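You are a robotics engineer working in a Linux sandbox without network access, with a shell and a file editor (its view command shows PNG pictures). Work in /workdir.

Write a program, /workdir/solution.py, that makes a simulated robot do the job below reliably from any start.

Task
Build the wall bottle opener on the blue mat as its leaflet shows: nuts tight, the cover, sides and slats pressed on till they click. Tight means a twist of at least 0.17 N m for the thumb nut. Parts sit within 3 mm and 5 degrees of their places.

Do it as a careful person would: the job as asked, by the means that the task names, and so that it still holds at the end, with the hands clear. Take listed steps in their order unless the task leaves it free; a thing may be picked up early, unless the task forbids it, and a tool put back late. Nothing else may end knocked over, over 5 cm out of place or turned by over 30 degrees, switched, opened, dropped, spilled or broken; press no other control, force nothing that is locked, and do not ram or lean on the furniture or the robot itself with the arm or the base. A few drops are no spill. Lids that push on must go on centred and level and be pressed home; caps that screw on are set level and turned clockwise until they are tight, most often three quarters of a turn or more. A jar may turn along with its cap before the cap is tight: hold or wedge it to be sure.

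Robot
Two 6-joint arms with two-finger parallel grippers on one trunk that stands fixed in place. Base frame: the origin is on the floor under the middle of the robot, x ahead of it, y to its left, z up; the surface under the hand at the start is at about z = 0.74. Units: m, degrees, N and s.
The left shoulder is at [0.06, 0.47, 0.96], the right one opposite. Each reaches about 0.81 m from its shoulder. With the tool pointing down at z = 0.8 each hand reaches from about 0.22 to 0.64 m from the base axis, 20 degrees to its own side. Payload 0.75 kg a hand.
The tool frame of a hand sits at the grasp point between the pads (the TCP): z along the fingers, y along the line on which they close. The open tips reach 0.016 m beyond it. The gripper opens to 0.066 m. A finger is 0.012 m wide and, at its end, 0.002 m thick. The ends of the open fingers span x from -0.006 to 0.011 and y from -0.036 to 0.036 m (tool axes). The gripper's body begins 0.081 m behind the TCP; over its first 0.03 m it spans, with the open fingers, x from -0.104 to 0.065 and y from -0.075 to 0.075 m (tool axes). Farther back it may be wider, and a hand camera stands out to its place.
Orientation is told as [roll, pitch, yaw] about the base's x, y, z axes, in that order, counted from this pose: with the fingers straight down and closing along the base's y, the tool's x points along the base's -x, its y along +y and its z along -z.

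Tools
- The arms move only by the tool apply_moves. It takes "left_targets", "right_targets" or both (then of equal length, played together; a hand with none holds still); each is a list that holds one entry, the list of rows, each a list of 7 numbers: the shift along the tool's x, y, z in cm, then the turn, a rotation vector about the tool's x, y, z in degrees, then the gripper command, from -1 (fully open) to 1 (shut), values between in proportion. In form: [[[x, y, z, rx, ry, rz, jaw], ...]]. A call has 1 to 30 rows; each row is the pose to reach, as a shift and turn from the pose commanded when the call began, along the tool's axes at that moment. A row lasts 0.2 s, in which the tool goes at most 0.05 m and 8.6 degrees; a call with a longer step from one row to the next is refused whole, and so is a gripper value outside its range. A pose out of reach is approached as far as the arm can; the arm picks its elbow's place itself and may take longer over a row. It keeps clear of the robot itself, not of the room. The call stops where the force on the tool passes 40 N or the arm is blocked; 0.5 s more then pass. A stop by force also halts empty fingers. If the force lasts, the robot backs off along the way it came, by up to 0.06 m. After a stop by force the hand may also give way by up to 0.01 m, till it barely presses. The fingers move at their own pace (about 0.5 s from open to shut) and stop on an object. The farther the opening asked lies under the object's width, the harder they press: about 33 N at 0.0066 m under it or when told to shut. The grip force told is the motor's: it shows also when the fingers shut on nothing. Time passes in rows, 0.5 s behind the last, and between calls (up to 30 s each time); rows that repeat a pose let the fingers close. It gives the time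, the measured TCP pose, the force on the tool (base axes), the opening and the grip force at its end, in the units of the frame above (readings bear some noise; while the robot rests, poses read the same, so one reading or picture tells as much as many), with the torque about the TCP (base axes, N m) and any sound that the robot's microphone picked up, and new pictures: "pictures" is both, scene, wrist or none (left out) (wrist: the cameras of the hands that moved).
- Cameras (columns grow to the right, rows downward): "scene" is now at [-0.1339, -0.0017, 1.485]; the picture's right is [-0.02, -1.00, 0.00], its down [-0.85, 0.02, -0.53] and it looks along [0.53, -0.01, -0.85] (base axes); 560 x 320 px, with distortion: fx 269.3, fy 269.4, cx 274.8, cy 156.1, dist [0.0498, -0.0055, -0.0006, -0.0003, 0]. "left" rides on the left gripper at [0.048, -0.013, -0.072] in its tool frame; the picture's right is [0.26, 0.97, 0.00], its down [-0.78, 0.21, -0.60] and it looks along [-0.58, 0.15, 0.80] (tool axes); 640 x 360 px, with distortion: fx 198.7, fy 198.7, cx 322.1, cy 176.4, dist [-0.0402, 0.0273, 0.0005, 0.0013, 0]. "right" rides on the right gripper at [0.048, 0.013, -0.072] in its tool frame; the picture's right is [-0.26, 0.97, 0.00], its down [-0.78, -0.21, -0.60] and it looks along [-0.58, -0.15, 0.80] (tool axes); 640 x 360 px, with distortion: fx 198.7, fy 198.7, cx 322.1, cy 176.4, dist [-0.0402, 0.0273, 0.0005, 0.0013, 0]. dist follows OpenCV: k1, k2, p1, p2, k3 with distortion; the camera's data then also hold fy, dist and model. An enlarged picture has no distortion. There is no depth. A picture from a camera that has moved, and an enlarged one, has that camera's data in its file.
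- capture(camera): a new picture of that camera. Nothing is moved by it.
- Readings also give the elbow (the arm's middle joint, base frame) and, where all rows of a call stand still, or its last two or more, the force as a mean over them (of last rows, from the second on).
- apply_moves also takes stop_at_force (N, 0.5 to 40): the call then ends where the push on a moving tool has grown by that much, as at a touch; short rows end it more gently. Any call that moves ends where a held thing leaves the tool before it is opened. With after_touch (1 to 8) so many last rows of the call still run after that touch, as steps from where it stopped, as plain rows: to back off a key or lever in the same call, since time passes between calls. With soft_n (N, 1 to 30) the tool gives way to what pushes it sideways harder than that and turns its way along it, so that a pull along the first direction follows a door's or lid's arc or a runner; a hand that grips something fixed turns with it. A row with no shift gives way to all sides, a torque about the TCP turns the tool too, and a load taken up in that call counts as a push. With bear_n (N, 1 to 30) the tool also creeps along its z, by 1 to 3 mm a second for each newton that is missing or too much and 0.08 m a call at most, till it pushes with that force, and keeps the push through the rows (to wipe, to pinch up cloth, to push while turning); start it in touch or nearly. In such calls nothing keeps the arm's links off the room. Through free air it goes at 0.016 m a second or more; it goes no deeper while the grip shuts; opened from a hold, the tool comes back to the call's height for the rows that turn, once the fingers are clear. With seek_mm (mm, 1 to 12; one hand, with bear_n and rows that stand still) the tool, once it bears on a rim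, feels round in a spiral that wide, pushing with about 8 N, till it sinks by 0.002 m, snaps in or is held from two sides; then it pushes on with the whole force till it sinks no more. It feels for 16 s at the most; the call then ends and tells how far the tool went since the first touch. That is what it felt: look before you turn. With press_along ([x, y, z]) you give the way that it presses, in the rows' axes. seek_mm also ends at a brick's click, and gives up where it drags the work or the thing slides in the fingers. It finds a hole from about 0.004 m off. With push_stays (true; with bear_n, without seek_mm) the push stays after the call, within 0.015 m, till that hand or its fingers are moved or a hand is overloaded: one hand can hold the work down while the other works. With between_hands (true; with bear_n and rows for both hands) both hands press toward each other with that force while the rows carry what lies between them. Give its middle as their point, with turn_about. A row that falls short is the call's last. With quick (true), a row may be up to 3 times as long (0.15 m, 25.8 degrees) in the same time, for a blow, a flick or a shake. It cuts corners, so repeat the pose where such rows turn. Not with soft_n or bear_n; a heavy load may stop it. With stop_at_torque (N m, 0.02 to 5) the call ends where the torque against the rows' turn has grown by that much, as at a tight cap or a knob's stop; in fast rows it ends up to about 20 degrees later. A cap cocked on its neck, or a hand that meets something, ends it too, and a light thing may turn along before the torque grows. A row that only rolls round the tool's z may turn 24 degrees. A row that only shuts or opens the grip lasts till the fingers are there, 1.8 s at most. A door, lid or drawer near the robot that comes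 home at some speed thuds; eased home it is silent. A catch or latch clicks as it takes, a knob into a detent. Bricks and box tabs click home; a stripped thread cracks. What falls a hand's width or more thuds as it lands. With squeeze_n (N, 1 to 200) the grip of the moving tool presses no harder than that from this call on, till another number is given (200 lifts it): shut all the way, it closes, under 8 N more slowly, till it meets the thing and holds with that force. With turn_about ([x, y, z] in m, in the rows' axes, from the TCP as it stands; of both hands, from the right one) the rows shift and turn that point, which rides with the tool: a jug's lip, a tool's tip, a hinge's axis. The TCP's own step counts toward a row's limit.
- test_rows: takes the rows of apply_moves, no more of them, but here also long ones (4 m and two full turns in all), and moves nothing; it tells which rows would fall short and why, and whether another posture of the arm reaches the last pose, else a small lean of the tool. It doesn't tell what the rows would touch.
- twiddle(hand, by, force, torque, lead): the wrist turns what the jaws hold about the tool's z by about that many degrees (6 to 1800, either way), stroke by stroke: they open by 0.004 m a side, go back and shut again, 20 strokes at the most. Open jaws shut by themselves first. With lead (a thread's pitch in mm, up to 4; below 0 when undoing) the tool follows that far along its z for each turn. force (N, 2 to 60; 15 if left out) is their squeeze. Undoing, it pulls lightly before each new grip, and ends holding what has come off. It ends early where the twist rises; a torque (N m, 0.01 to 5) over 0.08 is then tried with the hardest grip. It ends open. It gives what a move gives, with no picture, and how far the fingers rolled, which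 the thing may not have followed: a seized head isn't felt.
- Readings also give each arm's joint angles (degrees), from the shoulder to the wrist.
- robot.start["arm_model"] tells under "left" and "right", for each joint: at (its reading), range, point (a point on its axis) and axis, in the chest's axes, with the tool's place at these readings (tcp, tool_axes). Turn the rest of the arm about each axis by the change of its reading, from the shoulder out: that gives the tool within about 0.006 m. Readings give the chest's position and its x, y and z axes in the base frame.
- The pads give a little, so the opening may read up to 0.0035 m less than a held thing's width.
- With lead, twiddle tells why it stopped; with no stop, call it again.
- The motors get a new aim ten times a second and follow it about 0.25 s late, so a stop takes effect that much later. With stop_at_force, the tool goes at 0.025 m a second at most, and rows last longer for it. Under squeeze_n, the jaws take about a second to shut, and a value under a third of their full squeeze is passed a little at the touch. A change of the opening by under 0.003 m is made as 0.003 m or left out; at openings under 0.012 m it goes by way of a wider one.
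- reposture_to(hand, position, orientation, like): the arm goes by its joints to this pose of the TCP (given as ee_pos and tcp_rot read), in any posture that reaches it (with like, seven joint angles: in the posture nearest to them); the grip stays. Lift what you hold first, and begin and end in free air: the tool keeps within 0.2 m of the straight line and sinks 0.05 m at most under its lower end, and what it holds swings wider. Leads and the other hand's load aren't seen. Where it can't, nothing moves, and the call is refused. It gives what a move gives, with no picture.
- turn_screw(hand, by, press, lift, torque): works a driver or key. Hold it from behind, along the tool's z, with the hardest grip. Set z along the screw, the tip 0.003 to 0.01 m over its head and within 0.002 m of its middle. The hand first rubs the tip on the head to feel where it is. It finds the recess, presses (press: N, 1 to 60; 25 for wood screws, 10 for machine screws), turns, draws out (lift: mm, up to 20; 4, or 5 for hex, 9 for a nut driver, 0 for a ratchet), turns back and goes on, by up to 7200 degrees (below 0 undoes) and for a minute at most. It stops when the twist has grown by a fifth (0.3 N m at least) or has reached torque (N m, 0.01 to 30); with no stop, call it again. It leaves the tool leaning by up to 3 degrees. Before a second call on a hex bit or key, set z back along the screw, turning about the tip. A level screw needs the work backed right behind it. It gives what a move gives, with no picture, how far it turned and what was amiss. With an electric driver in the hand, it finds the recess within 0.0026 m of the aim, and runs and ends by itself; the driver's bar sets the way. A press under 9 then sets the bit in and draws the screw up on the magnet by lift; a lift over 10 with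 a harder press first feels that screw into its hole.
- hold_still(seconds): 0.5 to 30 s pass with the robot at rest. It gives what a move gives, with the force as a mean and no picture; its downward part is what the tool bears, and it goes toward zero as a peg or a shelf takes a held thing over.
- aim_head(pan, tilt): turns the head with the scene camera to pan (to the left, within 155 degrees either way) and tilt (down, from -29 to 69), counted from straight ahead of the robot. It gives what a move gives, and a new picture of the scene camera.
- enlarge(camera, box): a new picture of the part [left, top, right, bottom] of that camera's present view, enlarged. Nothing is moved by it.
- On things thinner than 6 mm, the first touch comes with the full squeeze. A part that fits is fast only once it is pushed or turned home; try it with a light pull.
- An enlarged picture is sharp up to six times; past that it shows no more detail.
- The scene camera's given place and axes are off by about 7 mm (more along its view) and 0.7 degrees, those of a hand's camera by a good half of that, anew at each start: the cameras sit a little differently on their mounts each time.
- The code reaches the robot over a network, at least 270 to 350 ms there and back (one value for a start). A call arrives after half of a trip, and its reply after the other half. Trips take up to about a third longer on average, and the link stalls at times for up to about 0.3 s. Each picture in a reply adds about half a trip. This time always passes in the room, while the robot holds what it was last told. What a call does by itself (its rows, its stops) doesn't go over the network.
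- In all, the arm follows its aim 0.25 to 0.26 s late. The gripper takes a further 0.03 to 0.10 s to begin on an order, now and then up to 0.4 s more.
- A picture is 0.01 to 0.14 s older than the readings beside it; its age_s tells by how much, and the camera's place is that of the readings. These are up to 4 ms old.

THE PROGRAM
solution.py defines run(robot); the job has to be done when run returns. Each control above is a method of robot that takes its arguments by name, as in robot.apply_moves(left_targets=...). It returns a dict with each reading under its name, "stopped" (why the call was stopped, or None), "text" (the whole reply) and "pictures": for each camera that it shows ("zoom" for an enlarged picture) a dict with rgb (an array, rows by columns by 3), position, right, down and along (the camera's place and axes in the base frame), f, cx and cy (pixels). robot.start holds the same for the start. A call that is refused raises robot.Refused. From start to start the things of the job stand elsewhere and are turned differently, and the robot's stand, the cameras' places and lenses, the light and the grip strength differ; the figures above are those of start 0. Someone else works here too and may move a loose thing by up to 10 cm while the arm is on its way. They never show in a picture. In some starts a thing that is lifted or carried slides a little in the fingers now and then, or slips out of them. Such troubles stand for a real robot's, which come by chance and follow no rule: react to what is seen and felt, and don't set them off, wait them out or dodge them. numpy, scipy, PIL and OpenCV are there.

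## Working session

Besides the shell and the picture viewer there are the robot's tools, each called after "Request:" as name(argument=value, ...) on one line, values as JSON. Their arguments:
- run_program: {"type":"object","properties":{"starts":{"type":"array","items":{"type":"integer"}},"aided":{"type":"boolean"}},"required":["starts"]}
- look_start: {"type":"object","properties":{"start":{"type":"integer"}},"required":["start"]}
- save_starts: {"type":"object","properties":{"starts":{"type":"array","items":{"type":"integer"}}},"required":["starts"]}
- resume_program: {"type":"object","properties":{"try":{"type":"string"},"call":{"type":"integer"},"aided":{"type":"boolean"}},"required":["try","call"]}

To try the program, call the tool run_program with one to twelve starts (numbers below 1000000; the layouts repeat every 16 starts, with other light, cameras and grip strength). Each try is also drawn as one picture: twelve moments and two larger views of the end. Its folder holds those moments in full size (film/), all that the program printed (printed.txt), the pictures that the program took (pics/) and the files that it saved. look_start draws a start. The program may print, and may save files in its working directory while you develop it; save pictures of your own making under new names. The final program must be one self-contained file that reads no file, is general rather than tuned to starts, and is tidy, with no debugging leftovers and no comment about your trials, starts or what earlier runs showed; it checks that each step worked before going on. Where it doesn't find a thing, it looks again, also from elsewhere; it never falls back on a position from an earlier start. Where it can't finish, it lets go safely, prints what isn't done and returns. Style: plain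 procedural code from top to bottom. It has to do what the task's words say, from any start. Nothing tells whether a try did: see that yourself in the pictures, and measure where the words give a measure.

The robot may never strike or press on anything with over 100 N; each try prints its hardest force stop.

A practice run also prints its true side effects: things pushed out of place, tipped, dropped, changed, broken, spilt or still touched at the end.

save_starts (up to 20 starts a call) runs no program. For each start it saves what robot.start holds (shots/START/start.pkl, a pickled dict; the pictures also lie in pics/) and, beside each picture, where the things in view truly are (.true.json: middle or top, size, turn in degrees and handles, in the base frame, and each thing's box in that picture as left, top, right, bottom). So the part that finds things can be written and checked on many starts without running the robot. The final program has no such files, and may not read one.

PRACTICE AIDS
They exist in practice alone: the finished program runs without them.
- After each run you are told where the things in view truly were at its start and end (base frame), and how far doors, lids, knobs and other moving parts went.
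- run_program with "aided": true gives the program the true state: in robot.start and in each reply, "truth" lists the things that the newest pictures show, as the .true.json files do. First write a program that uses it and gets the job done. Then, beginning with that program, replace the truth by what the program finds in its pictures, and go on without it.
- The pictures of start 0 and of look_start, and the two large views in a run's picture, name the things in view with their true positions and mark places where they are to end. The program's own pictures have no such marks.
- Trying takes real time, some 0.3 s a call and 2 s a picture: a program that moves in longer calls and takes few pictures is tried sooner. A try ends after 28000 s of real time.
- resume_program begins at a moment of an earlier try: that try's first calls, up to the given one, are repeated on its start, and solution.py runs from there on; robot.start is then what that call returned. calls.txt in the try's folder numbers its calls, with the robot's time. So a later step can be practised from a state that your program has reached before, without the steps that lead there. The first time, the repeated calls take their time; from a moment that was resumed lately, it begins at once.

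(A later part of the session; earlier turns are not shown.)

```bash
cd /workdir && cat src/g_skills.py
```

```text
# ---------------------------------------------------------------- getting about and keeping track

HOMES = {'left': pose(DOWN, (0.25, 0.42, 1.05)), 'right': pose(DOWN, (0.25, -0.42, 1.05))}
KINDS = ('side', 'side', 'bottom', 'plinth', 'opener', 'slat', 'slat', 'cover', 'nut', 'nut', 'slug')
# Views for a hand's camera: the fingertips' place from the mat's middle, turn and lean. These are the
# left hand's; the right hand's are their mirror images.
FIRST_VIEWS = [((-0.14, 0.1, 0.17), 0, 0), ((-0.12, 0.08, 0.1), -50, 25), ((-0.1, 0.05, 0.09), -100, 30)]
MORE_VIEWS = [((-0.2, 0.05, 0.13), -90, 25), ((-0.03, 0.12, 0.12), 0, 30), ((-0.04, 0.16, 0.14), 40, 30), ((-0.2, 0.16, 0.15), 20, 0)]


def travel_to(job, arm, joints):
    path = plan_way(job, arm, joints)
    if path is None and joint_margin(joints_for(arm, raised(grip_pose(arm), 0.03))) > 0:
        move(arm, raised(grip_pose(arm), 0.03))
        path = plan_way(job, arm, joints)
    return path is not None and not follow(arm, path)['stopped']


def go_home(job, arm):
    home = joints_at(arm['hand'], HOMES[arm['hand']])
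    return np.abs(arm['joints'] - home).max() < 4 * DEG or travel_to(job, arm, home)


def travel(job, arm, goal):
    """Takes the fingers to a pose in free air, after the other arm has made room."""
    return all(go_home(job, other) for other in job['arms'] if other is not arm) and travel_to(job, arm, joints_for(arm, goal))


def go_to_view(job, arm, view):
    """Takes the hand to a view, or as near to it as the arm reaches with ease."""
    (x, y, z), turn, lean = view
    side = 1 if arm['hand'] == 'left' else -1
    for back, aside in ((0, 0), (0.02, 0.04), (0.04, 0.08), (0.06, 0.12), (0.08, 0.16)):
        goal = hand_pose(carry(job['bench']['pose'], np.array([x - back, (y + aside) * side, z])), turn * side * DEG, lean * DEG)
        if reach_costs(arm, goal) + room_costs(arm, goal[None], FULL_OPENING, things(job))[0] < 3:
            return travel(job, arm, goal)
    return False


def missing(job):
    kinds = list(KINDS)
    for part in job['parts']:
        kinds.remove(part['kind'])
    return kinds


def find_missing(job, picture, screens=(), fallen=False):
    """Looks for each part whose place isn't known; for one that may have fallen, also tipped or propped up."""
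    least = 0.56 if fallen and screens else 0.47
    for kind in missing(job):
        found = [search(job, picture, kind, [*things(job), *screens], tipped, propped, 0.68 if propped else least)
                 for tipped, propped in ((0, 0), *FALLS[kind] * fallen)]
        part = max(filter(None, found), key=lambda body: body['merit'] + 0.05 * (body is found[0]), default=None)
        if part is not None:
            job['parts'].append(dict(part, state='loose', askew=UNCHECKED if fallen else 0.1 * DEG))


def look_for_parts(job, arm, fallen=False):
    picture = look(job, arm)
    if picture is not None:
        find_missing(job, picture, [fingers_of(arm)], fallen)


def look_round(job, views, fallen=False):
    """Looks for the missing parts with the hands' cameras."""
    for arm, view in itertools.product(job['arms'], views):
        if missing(job) and go_to_view(job, arm, view):
            look_for_parts(job, arm, fallen)


def stands_there(job, picture, part):
    trial = dict(part)
    fine_fit([picture], [trial], things(job, part), [mover([trial], spread(0.002, 0.0005, 0, DEG))])
    return trial['seen'] <= 12 or merit_of(job, picture, trial, things(job, part)) > 0.3


def follow_board(job, picture):
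    """Brings the board, with what is built on it, up to the picture; if it has left its place, it is looked for all round."""
    board, built = job['board'], assembly(job)

    def fit_from(frame):
        trial = [dict(body, pose=frame @ invert(board['pose']) @ body['pose']) for body in built]
        group = mover(trial, spread(0.006, 0, 0, 1.5 * DEG))
        rough_fit(picture, trial, [], group)
        return fine_fit([picture], trial, things(job, *built), [group])[0], trial
    fits = [fit_from(board['pose'])]
    if fits[0][0] < 0.6 and (found := search(job, picture, 'board', [], least=0.3)):
        found = refit(picture, found, BOARD_SHIFTS)['pose']
        turn = yaw_of(found) + np.pi * (found[:3, 0] @ board['pose'][:3, 0] < 0)
        fits.append(fit_from(flat(*found[:2, 3], board['pose'][2, 3], turn)))
    match, fitted = max(fits, key=lambda fit: fit[0])
    for body, new in zip(built, fitted if match > 0.4 else built):
        body['pose'] = new['pose']
    board['stirred'] = True


def survey(job, lost=None):
    """Checks from above that all is where it was, and finds anew what isn't, first of all the lost part."""
    job['parts'] = [part for part in job['parts'] if part is not lost]
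    for arm in job['arms']:
        go_home(job, arm)
    picture = overview(job, carry(job['bench']['pose'], np.array(list(itertools.product(*AREA.T, (0, 0.025))))))
    job['overviews'][1:] = [picture]
    follow_board(job, picture)
    find_missing(job, picture, fallen=True)
    job['parts'] = [part for part in job['parts'] if part['state'] != 'loose' or stands_there(job, picture, part)]
    find_missing(job, picture, fallen=True)
    look_round(job, FIRST_VIEWS + MORE_VIEWS, fallen=True)


def get_ready(job):
    """Finds the board and the parts, and lets each arm learn its errors. Returns whether the board was found."""
    for arm in job['arms']:
        reposture(arm, joints_at(arm['hand'], HOMES[arm['hand']]))
    for pan, tilt in ((3, 50), (-6, 56), (10, 44)):
        job['robot'].aim_head(pan=pan, tilt=tilt)
        picture = overview(job, np.array([(x, y, TABLE) for x in (0.23, 0.8) for y in (-0.34, 0.44)]))
        given = picture['pose']
        if find_bench(job, picture):
            break
    else:
        return False
    job['scene fix'] = picture['pose'] @ invert(given)
    job['board'].update(stirred=False, start=job['board']['pose'])
    find_missing(job, picture)
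    for arm, view in itertools.product(job['arms'], FIRST_VIEWS):
        if go_to_view(job, arm, view):
            if np.array_equal(arm['fingers'], np.eye(4)):
                measure_fingers(arm)
            look_for_parts(job, arm)
    look_round(job, MORE_VIEWS)
    job['overviews'], job['first places'] = [picture], [(part['kind'], middle_of(part)) for part in job['parts']]
    return True


# ---------------------------------------------------------------- picking up and putting down

def squared(grip, kind):
    """The part's pose in the tool's frame once the fingers have squared it and drawn it to their middle."""
    axes = grip[:3, :3]
    faces = np.cross(axes[:, 2], np.cross((0, 1, 0), axes[:, 2])) if kind in ROUND else axes[:, np.abs(axes[1]).argmax()]
    turn = rotation(np.cross(faces * np.sign(faces[1]), (0, 1, 0)) * (abs(faces[1]) > np.cos(15 * DEG)))
    grip = pose(turn, TIP - turn @ TIP) @ grip
    middle = SHAPES[kind]['middle'] if abs(axes[1, 2]) > 0.9 else KNOB
    return pose(place=(0, -carry(grip, middle)[1], 0)) @ grip


def holds(arm, width):
    return width - 0.0045 < arm['gap'] < width + 0.002


def let_go(arm):
    """Opens the fingers and lifts them clear."""
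    set_opening(arm, min(FULL_OPENING, arm['gap'] + 0.01))
    arm['held'] = None
    move(arm, backed(grip_pose(arm), HOVER))


def take_hold(job, plan):
    """Looks at a thing from close by, and shuts the fingers on it. Returns whether they hold it."""
    arm, body = plan['arm'], plan['part']
    arm['opening'], expected = plan['opening'], body['pose']
    if not travel(job, arm, backed(body['pose'] @ plan['grasp'], HOVER)):
        return False
    if look(job, arm, body, body is not job['board']) is None:
        job['sought in vain'].append((body['kind'], middle_of(body)))
        return False
    corners = body['shape']['corners']
    if np.abs(carry(expected, corners) - carry(body['pose'], corners)).max() > 0.006:
        plan['outdated'] = True
        return False
    goal = body['pose'] @ plan['grasp']
    for _ in range(3):
        move(arm, backed(goal, 0.012))
        move(arm, goal, 0.003)
        off = difference(goal, grip_pose(arm))
        if size(off[:2]) < 0.0025 and abs(off[2]) < 0.002:
            break
    if size(off[:3]) < 0.005:
        for opening in [*np.arange(plan['opening'], plan['width'] + 0.004, -0.012)[1:], 0]:
            set_opening(arm, opening)
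        if holds(arm, plan['width']) or 'any hold' in plan and arm['gap'] > 0.008:
            return True
        set_opening(arm, plan['opening'])
    move(arm, backed(goal, HOVER))
    return False


def pick_up(job, plan):
    arm, part = plan['arm'], plan['part']
    if not take_hold(job, plan):
        return False
    part.update(state='held', grip=squared(invert(grip_pose(arm)) @ part['pose'], part['kind']), width=arm['gap'] + 0.001)
    part['came from'] = plan['goal'] if 'any hold' in plan else part['pose']
    arm.update(held=part, clicked=False)
    move(arm, backed(grip_pose(arm), HOVER))
    return holds(arm, part['width'])


def seen_well(job, arm):
    """Looks, twice if need be, till the picture agrees with what is known of the board and the held part."""
    return any(look(job, arm) is not None for _ in range(2))


def carry_to(job, arm, goal):
    """Carries the held part to this pose. Returns whether it is still held, and seen well there."""
    part = arm['held']
    return travel(job, arm, goal @ invert(part['grip'])) and holds(arm, part['width']) and seen_well(job, arm)


def put_down(job, arm, rest):
    """Sets the held part down at a free place. Returns whether it is seen there afterwards."""
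    part = arm['held']
    if not carry_to(job, arm, raised(rest, HOVER)):
        return False
    if clearance(arm, (rest @ invert(part['grip']))[None], part['width'], things(job))[1][0] < 0:
        return False
    move(arm, raised(rest, 0.01) @ invert(part['grip']))
    move(arm, rest @ invert(part['grip']), 0.002)
    if (grip_pose(arm) @ part['grip'])[2, 3] > rest[2, 3] + 0.0015:
        bear(arm, rest @ invert(part['grip']), 2)
    if (grip_pose(arm) @ part['grip'])[2, 3] > rest[2, 3] + 0.005:
        job['blocked rests'].append(rest[:3, 3])
        move(arm, raised(grip_pose(arm), 0.02))
        return False
    part.update(state='loose', pose=rest, askew=CHECKED)
    let_go(arm)
    return look(job, arm, part) is not None


def free_hand(job, arm):
    """Empties a hand: at a free place if it can, else just over what is under it. Returns whether the part's place is known."""
    part = arm['held']
    if holds(arm, part['width']):
        rest = best_rest(arm, part, [part['came from'], *rests(job, part)], things(job))
        if rest is not None and put_down(job, arm, rest):
            return True
    if arm['held'] is not None and holds(arm, part['width']):
        points = np.vstack([carry(part['grip'], part['shape']['corners']), *gripper_points(arm['hand'], arm['gap'])])
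        way = flat(0, 0, 0) - np.arange(0, 0.2, 0.002)[:, None, None] * np.outer((0, 0, 1, 0), (0, 0, 0, 1))
        room = distance(placed(way @ grip_pose(arm), points), things(job)).min(1)
        move(arm, way[np.argmax(room < 0.003)] @ grip_pose(arm))
    if arm['held'] is not None:
        part['state'] = 'loose'
        let_go(arm)
    return False


def slide_board(job, plan):
    """Drags the board by a handle, with a pull that grows while it lags. Returns whether it is then seen near its goal."""
    arm, board = plan['arm'], job['board']
    if not take_hold(job, plan):
        return False
    grasp = invert(board['pose']) @ grip_pose(arm)
    way = np.array(between(board['pose'], plan['goal'], 0.001, 0.2 * DEG)) @ grasp
    tips, pull, reached = placed(way, TIP[None])[:, 0, :2], np.zeros(2), 0
    for _ in range(14 + len(way) // 4):
        ahead = min(reached + 7, len(way) - 1)
        stopped = bear(arm, way[ahead], 3, 3, pull)['stopped']
        tip = carry(grip_pose(arm), TIP)[:2]
        pull, reached = pull + 280 * (tips[ahead] - tip), np.linalg.norm(tips - tip, axis=1).argmin()
        job['log']('pull', pull, reached, len(way), (tips[ahead] - tip) * 1e3)
        if stopped or size(tips[-1] - tip) < 0.0015 or size(pull) > 24 or not holds(arm, plan['width']):
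            break
    ease(arm)
    frame = grip_pose(arm) @ invert(grasp)
    frame = flat(*frame[:2, 3], board['pose'][2, 3], yaw_of(frame))
    for body in assembly(job)[::-1]:
        body['pose'] = frame @ invert(board['pose']) @ body['pose']
    board['stirred'] = True
    let_go(arm)
    return look(job, arm, board, False) is not None and size(difference(board['pose'], plan['goal'])[:2]) < 0.012


def ease(arm):
    """Takes the load off an arm that is in touch."""
    return follow(arm, np.linspace(arm['target'], arm['joints'], 4)[1:], free=False)


# ---------------------------------------------------------------- fitting the parts

# The height over its place at which a part meets its studs, ring, groove or pegs.
ENTRY = {'plinth': 0.029, 'opener': 0.019, 'nut': 0.014, 'slug': 0.008, 'cover': 0.008, 'bottom': 0.008, 'side': 0.0093, 'slat': 0.009}
CLICKING = ('cover', 'side', 'slat')
HALF_TONGUE = {'bottom': 0.036, 'side': 0.03}
# Where a fingertip can press on a part (mm).
TOPS = {'plinth': ((-25, 0, 10), (25, 0, 10)), 'opener': ((-34, 0, 5), (34, 0, 5)), 'slug': ((0, 0, 20),),
        'cover': ((0, 0, 26),), 'bottom': ((0, 0, 49),), 'side': ((0, 0, 52),), 'slat': ((0, 0, 10), (0, -30, 10), (0, 30, 10))}
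TOUCH = 4
# The height over its place at which a nut meets the thread, and the twist at which a stroke ends.
THREAD, TIGHTENING = 0.006, 0.22
CLEAR_OF_NUT = 0.022


def held_at(job, part, offset):
    """The fingers' pose at which the held part has this pose in the frame of its place."""
    return job['board']['pose'] @ part['place'] @ offset @ invert(part['grip'])


def held_offset(job, arm):
    return invert(job['board']['pose'] @ arm['held']['place']) @ grip_pose(arm) @ arm['held']['grip']


def outward(part):
    """Which way along its y a panel's place faces away from the board's middle."""
    return np.sign(part['place'][:2, 1] @ part['place'][:2, 3])


def stud_view(job, arm, over):
    """A pose for the held part near this one, at which the hand's camera sees much of the studs past it."""
    part, board = arm['held'], job['board']
    shifts = grid((-0.045, -0.045), (0.046, 0.046), 0.015).reshape(-1, 3)
    poses = board['pose'] @ pose(place=shifts) @ over
    grips = poses @ invert(part['grip'])
    costs = reach_costs(arm, grips) + room_costs(arm, grips, part['width'], things(job)) + CHANCE.uniform(0, 1, len(grips))
    fingers = fingers_of(arm)
    for number, (frame, grip) in enumerate(zip(poses, grips)):
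        screens = [dict(part, pose=frame), dict(fingers, pose=grip), *assembly(job)[1:]]
        points = carry(invert(board['pose']), edge_samples(dict(arm['camera'], pose=grip @ arm['mount']), [board], screens)['point'])
        costs[number] += size(shifts[number]) / 0.03 - min(((points[:, 2] > 0.021) & (points[:, 0] < 0)).sum(), 28) / 4
    return poses[costs.argmin()]


def approach(job, arm):
    """Brings the held part over its place, after a look from where it doesn't hide that place. It is levelled there first."""
    part, board = arm['held'], job['board']
    over = flat(0, 0.004 * outward(part), 0.05) if part['kind'] == 'side' else flat(0, 0, max(0.03, ENTRY[part['kind']] + 0.014))
    over = part['place'] @ over
    view = stud_view(job, arm, over) if part['kind'] in ('plinth', 'opener') else board['pose'] @ over
    if not carry_to(job, arm, view):
        return False
    if size(difference(part['pose'], view)[3:5]) > 3 * DEG:
        move(arm, view @ invert(part['grip']))
    move(arm, board['pose'] @ over @ invert(part['grip']))
    return True


def feel_for(job, arm, spots, point=np.zeros(3), tilt=np.eye(3)):
    """Leads a point of the held part over these spots of its mouth, in light touch, till it sinks in."""
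    part = arm['held']
    entry, trim = ENTRY[part['kind']], np.zeros(2)

    def with_point_at(spot, height):
        return held_at(job, part, pose(tilt, np.r_[spot, height] + point - tilt @ point))
    move(arm, with_point_at(spots[0], entry + 0.007))
    if not seen_well(job, arm):
        return False
    move(arm, with_point_at(spots[0], entry), 0.002)
    job['board']['stirred'] = True
    for count, spot in enumerate(spots):
        for _ in range(3):
            bear(arm, with_point_at(spot + trim, entry), TOUCH, 3)
            place = carry(held_offset(job, arm), point) - point
            if place[2] < entry - 0.0025:
                return True
            miss = spot - place[:2]
            if size(miss) < 0.0008:
                break
            trim = np.clip(trim + np.clip(0.7 * miss, -0.0012, 0.0012), -0.004, 0.004)
        if count > 1 and place[2] < entry - 0.0017:
            return True
    return False


def catch_thread(job, arm):
    """Turns the held nut back and then clockwise under a light push, as far as the arm has room, so that its thread takes."""
    turns = np.arange(-10, 11) * 6 * DEG
    grips = held_at(job, arm['held'], flat(0, 0, THREAD + 0.001, turns))
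    barred = turns[reach_costs(arm, grips) + room_costs(arm, grips, STROKE_OPENING, things(job)) > 7]
    last, first = max(barred[barred < 0], default=-np.inf), min(barred[barred > 0], default=np.inf)
    arc = grips[(turns > last) & (turns < min(first, max(last, turns[0]) + 64 * DEG))]
    for grip in [*arc[-1:], *arc[::-2], arc[0]]:
        bear(arm, grip, TOUCH, 4)


def lower_onto(job, arm):
    """Puts the held part over its studs, ring or pegs and lowers it. Returns whether it went in."""
    part = arm['held']
    turns = np.arange(12) * 1.15
    spots = np.vstack([(0, 0), np.linspace(0.0012, 0.003, 12)[:, None] * np.column_stack([np.cos(turns), np.sin(turns)])])
    if not feel_for(job, arm, spots):
        return False
    drop, height = DROP.get(part['kind'], 0), held_offset(job, arm)[2, 3]
    if part['kind'] == 'nut':
        bear(arm, held_at(job, part, flat(0, 0, THREAD + 0.001)), TOUCH)
    else:
        for level in np.append(np.arange(height, drop + 0.005, -0.006), min(height, drop + 0.003)):
            bear(arm, held_at(job, part, flat(0, 0, level)), 2.5)
    if part['kind'] in CLICKING:
        ease(arm)
    sunk = ENTRY['nut'] - 0.003 if part['kind'] == 'nut' else min(drop + 0.005, ENTRY[part['kind']] - 0.0015)
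    return (look(job, arm) is not None or sits_well(part)) and held_offset(job, arm)[2, 3] < sunk


def hook_into(job, arm):
    """Puts one end of the held panel into its groove, draws it up to the groove's end and levels it.

    Returns whether both ends went in.
    """
    part = arm['held']
    end = 1 if carry(invert(part['grip']), TIP)[0] > 0 else -1
    corners = np.outer((end, -end), (HALF_TONGUE[part['kind']], 0, 0))
    spots = np.array([(-3 * end, y * outward(part)) for y in (2, 0.8, 0, -0.8, -1.5, 0, 1.5, 2.5, 0, -2.5)]) * MM
    if not feel_for(job, arm, spots, corners[0], about(1, 4.5 * DEG * end)):
        return False
    for _ in range(3):
        if not seen_well(job, arm):
            return False
        low, high = carry(held_offset(job, arm), corners) - corners
        if max(low[2], high[2]) < ENTRY[part['kind']] - 0.0015:
            bear(arm, held_at(job, part, flat(0, 0, max(low[2], 0.002))), TOUCH - 1)
            return True
        if low[2] > ENTRY[part['kind']] - 0.0015:
            return False
        job['board']['stirred'] = True
        slope = np.arcsin((high[2] - low[2]) / size(corners[0] * 2))
        for share in (1, 1, 0.6, 0.2, -0.3):
            tilt = about(1, share * slope * end)
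            spot = np.array([0.0025 * end, 0, ENTRY[part['kind']] - 0.003])
            bear(arm, held_at(job, part, pose(tilt, spot + corners[0] - tilt @ corners[0])), TOUCH - 1, 3)
    return False


def push_down(arm, goal, forces=(8, 13, 18, 23, 28, 32)):
    """Pushes down ever harder till something clicks, and eases off."""
    for force in forces:
        if arm['clicked'] or bear(arm, goal, force, 5)['stopped']:
            break
    ease(arm)


def press_on(job, part, top):
    """Presses a part home with the shut fingertips. Returns the arm that did; or None."""
    point = np.array(top) * MM + UP * 0.009
    plan = plan_touch(job, carry(part['pose'], point))
    if plan is None:
        return None
    arm, goal = plan
    touch = invert(part['pose']) @ goal
    if not travel(job, arm, raised(goal, HOVER)):
        return None
    look(job, arm)
    arm.update(opening=0, clicked=False)
    move(arm, raised(part['pose'] @ touch, 0.01))
    move(arm, part['pose'] @ touch, 0.002)
    push_down(arm, raised(part['pose'] @ touch, -0.005), *[] if part['kind'] in CLICKING else [(3, 7)])
    move(arm, raised(part['pose'] @ touch, HOVER))
    set_opening(arm, STROKE_OPENING)
    return arm


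def screw_stroke(arm, grips):
    """Turns a nut through these poses of the fingers, and goes back open; over the nut if they have lost it.

    Returns whether it was held, and whether the twist ended the stroke.
    """
    width, path = GRASPS['nut'][2] * MM, joints_for(arm, grips)
    if size(difference(grip_pose(arm), grips[0])[:2]) > 0.004:
        move(arm, raised(grip_pose(arm), max(0, grips[0][2, 3] + CLEAR_OF_NUT - grip_pose(arm)[2, 3])))
        move(arm, raised(grips[0], CLEAR_OF_NUT))
    move(arm, grips[0])
    set_opening(arm, 0)
    arm['target'] = arm['joints']
    stopped = holds(arm, width) and 'torque' in str(follow(arm, path[1:], free=False, stop_at_torque=TIGHTENING)['stopped'])
    held = holds(arm, width)
    set_opening(arm, STROKE_OPENING)
    if not held:
        move(arm, raised(grip_pose(arm), CLEAR_OF_NUT))
        path = joints_for(arm, raised(grips, CLEAR_OF_NUT))
    back = path[np.abs(path - arm['joints']).sum(1).argmin()::-2]
    follow(arm, np.vstack([back[1:], path[0]]), quick=True)
    return held, stopped and held


def screw_tight(job, nut):
    """Turns a nut down its stud, till the twist has ended two strokes or the fingers have long been sliding
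    round it. Returns whether it got so far and the nut is seen down."""
    stroke = plan_stroke(job, nut)
    if stroke is None:
        return False
    arm, turns, lean = stroke
    arm['opening'] = STROKE_OPENING
    if not travel(job, arm, raised(hand_pose(nut_centre(job, nut), turns[0], lean), HOVER)):
        return False
    height, down, stops, misses, turned_down = height_over_place(job, arm, nut, THREAD), False, 0, 0, 0
    for count in range(1, int(4500 * DEG / np.ptp(turns))):
        centre = nut_centre(job, nut) - UP * (0.0015 if down else 0)
        held, stopped = screw_stroke(arm, hand_pose(centre, turns, lean))
        if stopped or not held or count % 3 == 0:
            height = height_over_place(job, arm, nut, THREAD)
        down = height is not None and height < 0.0015
        stops, misses = stops + (stopped and down), misses + (not held or stopped and not down)
        turned_down += np.ptp(turns) * (held and down)
        tight = stops == 2 or turned_down > 1000 * DEG
        job['log']('stroke', count, held, stopped, height)
        if tight or misses == 4:
            break
    move(arm, raised(grip_pose(arm), HOVER))
    return tight and in_place(job, arm, nut)


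def height_over_place(job, arm, part, lift=0.0):
    """Looks how far the highest end of a part that was let go stands over its place; None if it isn't seen there."""
    place = job['board']['pose'] @ part['place']
    part.update(state='set', lift=lift, pose=raised(place, lift / 2))
    job['board']['stirred'] = True
    seen = look(job, arm, part) is not None
    place, corners = job['board']['pose'] @ part['place'], part['shape']['corners']
    off, part['pose'] = carry(part['pose'], corners) - carry(place, corners), place
    job['log']('over place', off.max(0) * 1e3, off.min(0) * 1e3)
    return off[:, 2].max() if seen else None


def in_place(job, arm, part, lift=0.0):
    """Looks, if need be from farther up too, whether a part sits at its place or up to the lift over it."""
    height = height_over_place(job, arm, part, lift + 0.002)
    if height is None and joint_margin(joints_for(arm, raised(grip_pose(arm), 0.025))) > 0:
        move(arm, raised(grip_pose(arm), 0.025))
        height = height_over_place(job, arm, part, lift + 0.002)
    return height is not None and height < 0.0023 + lift


def fit_part(job, arm):
    """Fits the held part. Returns whether it has clicked home or is seen at its place afterwards."""
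    part = arm['held']
    kind = part['kind']
    for _ in range(3):
        if not approach(job, arm):
            return False
        if hook_into(job, arm) if kind in SLOTTED else lower_onto(job, arm):
            break
        ease(arm)
        move(arm, raised(grip_pose(arm), 0.02))
    else:
        return False
    if kind == 'nut':
        catch_thread(job, arm)
    push_down(arm, raised(grip_pose(arm), -0.003), *[] if kind in CLICKING else [()])
    let_go(arm)
    if kind == 'nut':
        return in_place(job, arm, part, THREAD + 0.002)
    for top in TOPS[kind] * 2:
        seen = in_place(job, arm, part)
        if arm['clicked'] if kind in CLICKING else seen:
            return True
        arm = press_on(job, part, top) or arm
    return seen or in_place(job, arm, part)
```

```bash
cd /workdir && sed -n '470,565p' runs/047_start170/calls.txt | cut -c1-230; ls runs/047_start170 | head; cat replay.py
```

```text
470 935.7 s apply_moves
471 936.7 s apply_moves
472 938.2 s apply_moves
473 942.6 s apply_moves
474 944.0 s apply_moves
475 946.3 s apply_moves
476 947.3 s apply_moves
477 948.8 s apply_moves
478 952.8 s apply_moves
479 954.2 s apply_moves
480 956.5 s apply_moves
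481 956.8 s capture
482 957.3 s enlarge
483 958.6 s apply_moves
484 960.3 s apply_moves
485 964.7 s apply_moves
486 966.1 s apply_moves
487 968.4 s apply_moves
488 969.5 s apply_moves
489 971.0 s apply_moves
490 975.4 s apply_moves
491 976.9 s apply_moves
492 979.1 s apply_moves
493 980.1 s apply_moves
494 981.6 s apply_moves
495 985.5 s apply_moves
496 986.9 s apply_moves
497 988.0 s reposture_to
498 990.0 s apply_moves
499 990.3 s capture
500 990.8 s enlarge
501 993.5 s apply_moves
502 996.5 s apply_moves
503 998.5 s apply_moves
504 1000.0 s apply_moves
505 1001.4 s apply_moves
506 1003.2 s apply_moves
507 1004.4 s apply_moves
508 1004.7 s capture
509 1005.2 s enlarge
510 1007.1 s apply_moves
511 1008.6 s apply_moves
512 1010.2 s apply_moves
513 1011.9 s apply_moves
514 1013.3 s apply_moves
515 1015.1 s apply_moves
516 1016.2 s apply_moves
517 1016.5 s capture
518 1017.0 s enlarge
519 1018.8 s apply_moves
520 1020.1 s apply_moves
521 1021.9 s apply_moves
522 1023.4 s apply_moves
523 1024.8 s apply_moves
524 1026.6 s apply_moves
525 1027.6 s apply_moves
526 1028.0 s capture
527 1028.4 s enlarge
528 1031.6 s apply_moves
529 1033.3 s apply_moves
530 1033.6 s capture
531 1034.1 s enlarge
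532 1035.8 s apply_moves
533 1037.7 s apply_moves
534 1039.5 s apply_moves
535 1040.9 s apply_moves
536 1042.4 s apply_moves
537 1044.3 s apply_moves
538 1045.4 s apply_moves
539 1045.7 s capture
540 1046.2 s enlarge
541 1048.7 s apply_moves
542 1050.2 s apply_moves
543 1051.6 s apply_moves
544 1053.5 s apply_moves
545 1054.5 s apply_moves
546 1054.8 s capture
547 1055.3 s enlarge
548 1057.7 s apply_moves
549 1059.1 s apply_moves
550 1060.5 s apply_moves
551 1062.4 s apply_moves
552 1063.6 s apply_moves
553 1064.0 s capture
554 1064.5 s enlarge
555 1067.0 s apply_moves
556 1068.5 s apply_moves
557 1070.0 s apply_moves
558 1071.8 s apply_moves
559 1072.8 s apply_moves
560 1073.1 s capture
561 1073.6 s enlarge
562 1076.8 s apply_moves
563 1081.8 s apply_moves
564 1082.9 s apply_moves
calls.txt
film
film.png
pics
printed.txt
solution.py
"""offline replay of saved pictures through the real code"""
import exp,glob
from exp import *
import main
from PIL import Image
ST['f']=sys.stdout
def raw(p):
    j=json.load(open(p[:-4]+'.json'));j['rgb']=np.array(Image.open(p).convert('RGB'));return j
class Fake:
    def __init__(s,folder):
        s.P=sorted(glob.glob('/workdir/'+folder+'/pics/*.png'));s.k=0
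        st=pickle.load(open('/workdir/shots/0/start.pkl','rb'));s.start=st
    def at(s,n):s.k=[i for i,p in enumerate(s.P) if int(os.path.basename(p).split('_')[0])==n][0]
    def next(s):s.k+=1;return raw(s.P[s.k-1])
    def capture(s,camera):assert camera in s.P[s.k],(camera,s.P[s.k]);return {'pictures':{camera:s.next()}}
    def enlarge(s,camera,box):assert 'zoom' in s.P[s.k];return {'pictures':{'zoom':s.next()}}
    def tiles(s,n):
        s.at(n);s.k+=1;o=[]
        while s.k<len(s.P) and 'zoom' in s.P[s.k]:o.append(picture_of(s.next()))
        return joined(o)
def ready(folder):
    r=Fake(folder);job=new_job(r);os.chdir('/tmp')
    def so(arm,o,**k):arm['gap']=arm['opening']=o
    main.set_opening=so
    p=r.tiles(4);given=p['pose'];find_bench(job,p);job['scene fix']=p['pose']@invert(given);job['board'].update(stirred=False);main.find_missing(job,p)
    for arm in job['arms']:
        main.measure_fingers(arm)
        for _ in range(3):main.look_for_parts(job,arm)
    job['overviews'],job['first places']=[p],[(b['kind'],middle_of(b)) for b in job['parts']]
    return job,r
def built(job,done):
    for k,pl in steps_for(job)[:done]:
        b=[b for b in job['parts'] if b['kind']==k and b['state']=='loose'][0];b.update(state='set',lift=0,place=pl,pose=job['board']['pose']@pl)
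def scene(job,r,n):
    p=r.tiles(n);p['pose']=job['scene fix']@p['pose'];job['overviews'][1:]=[p];return p
```

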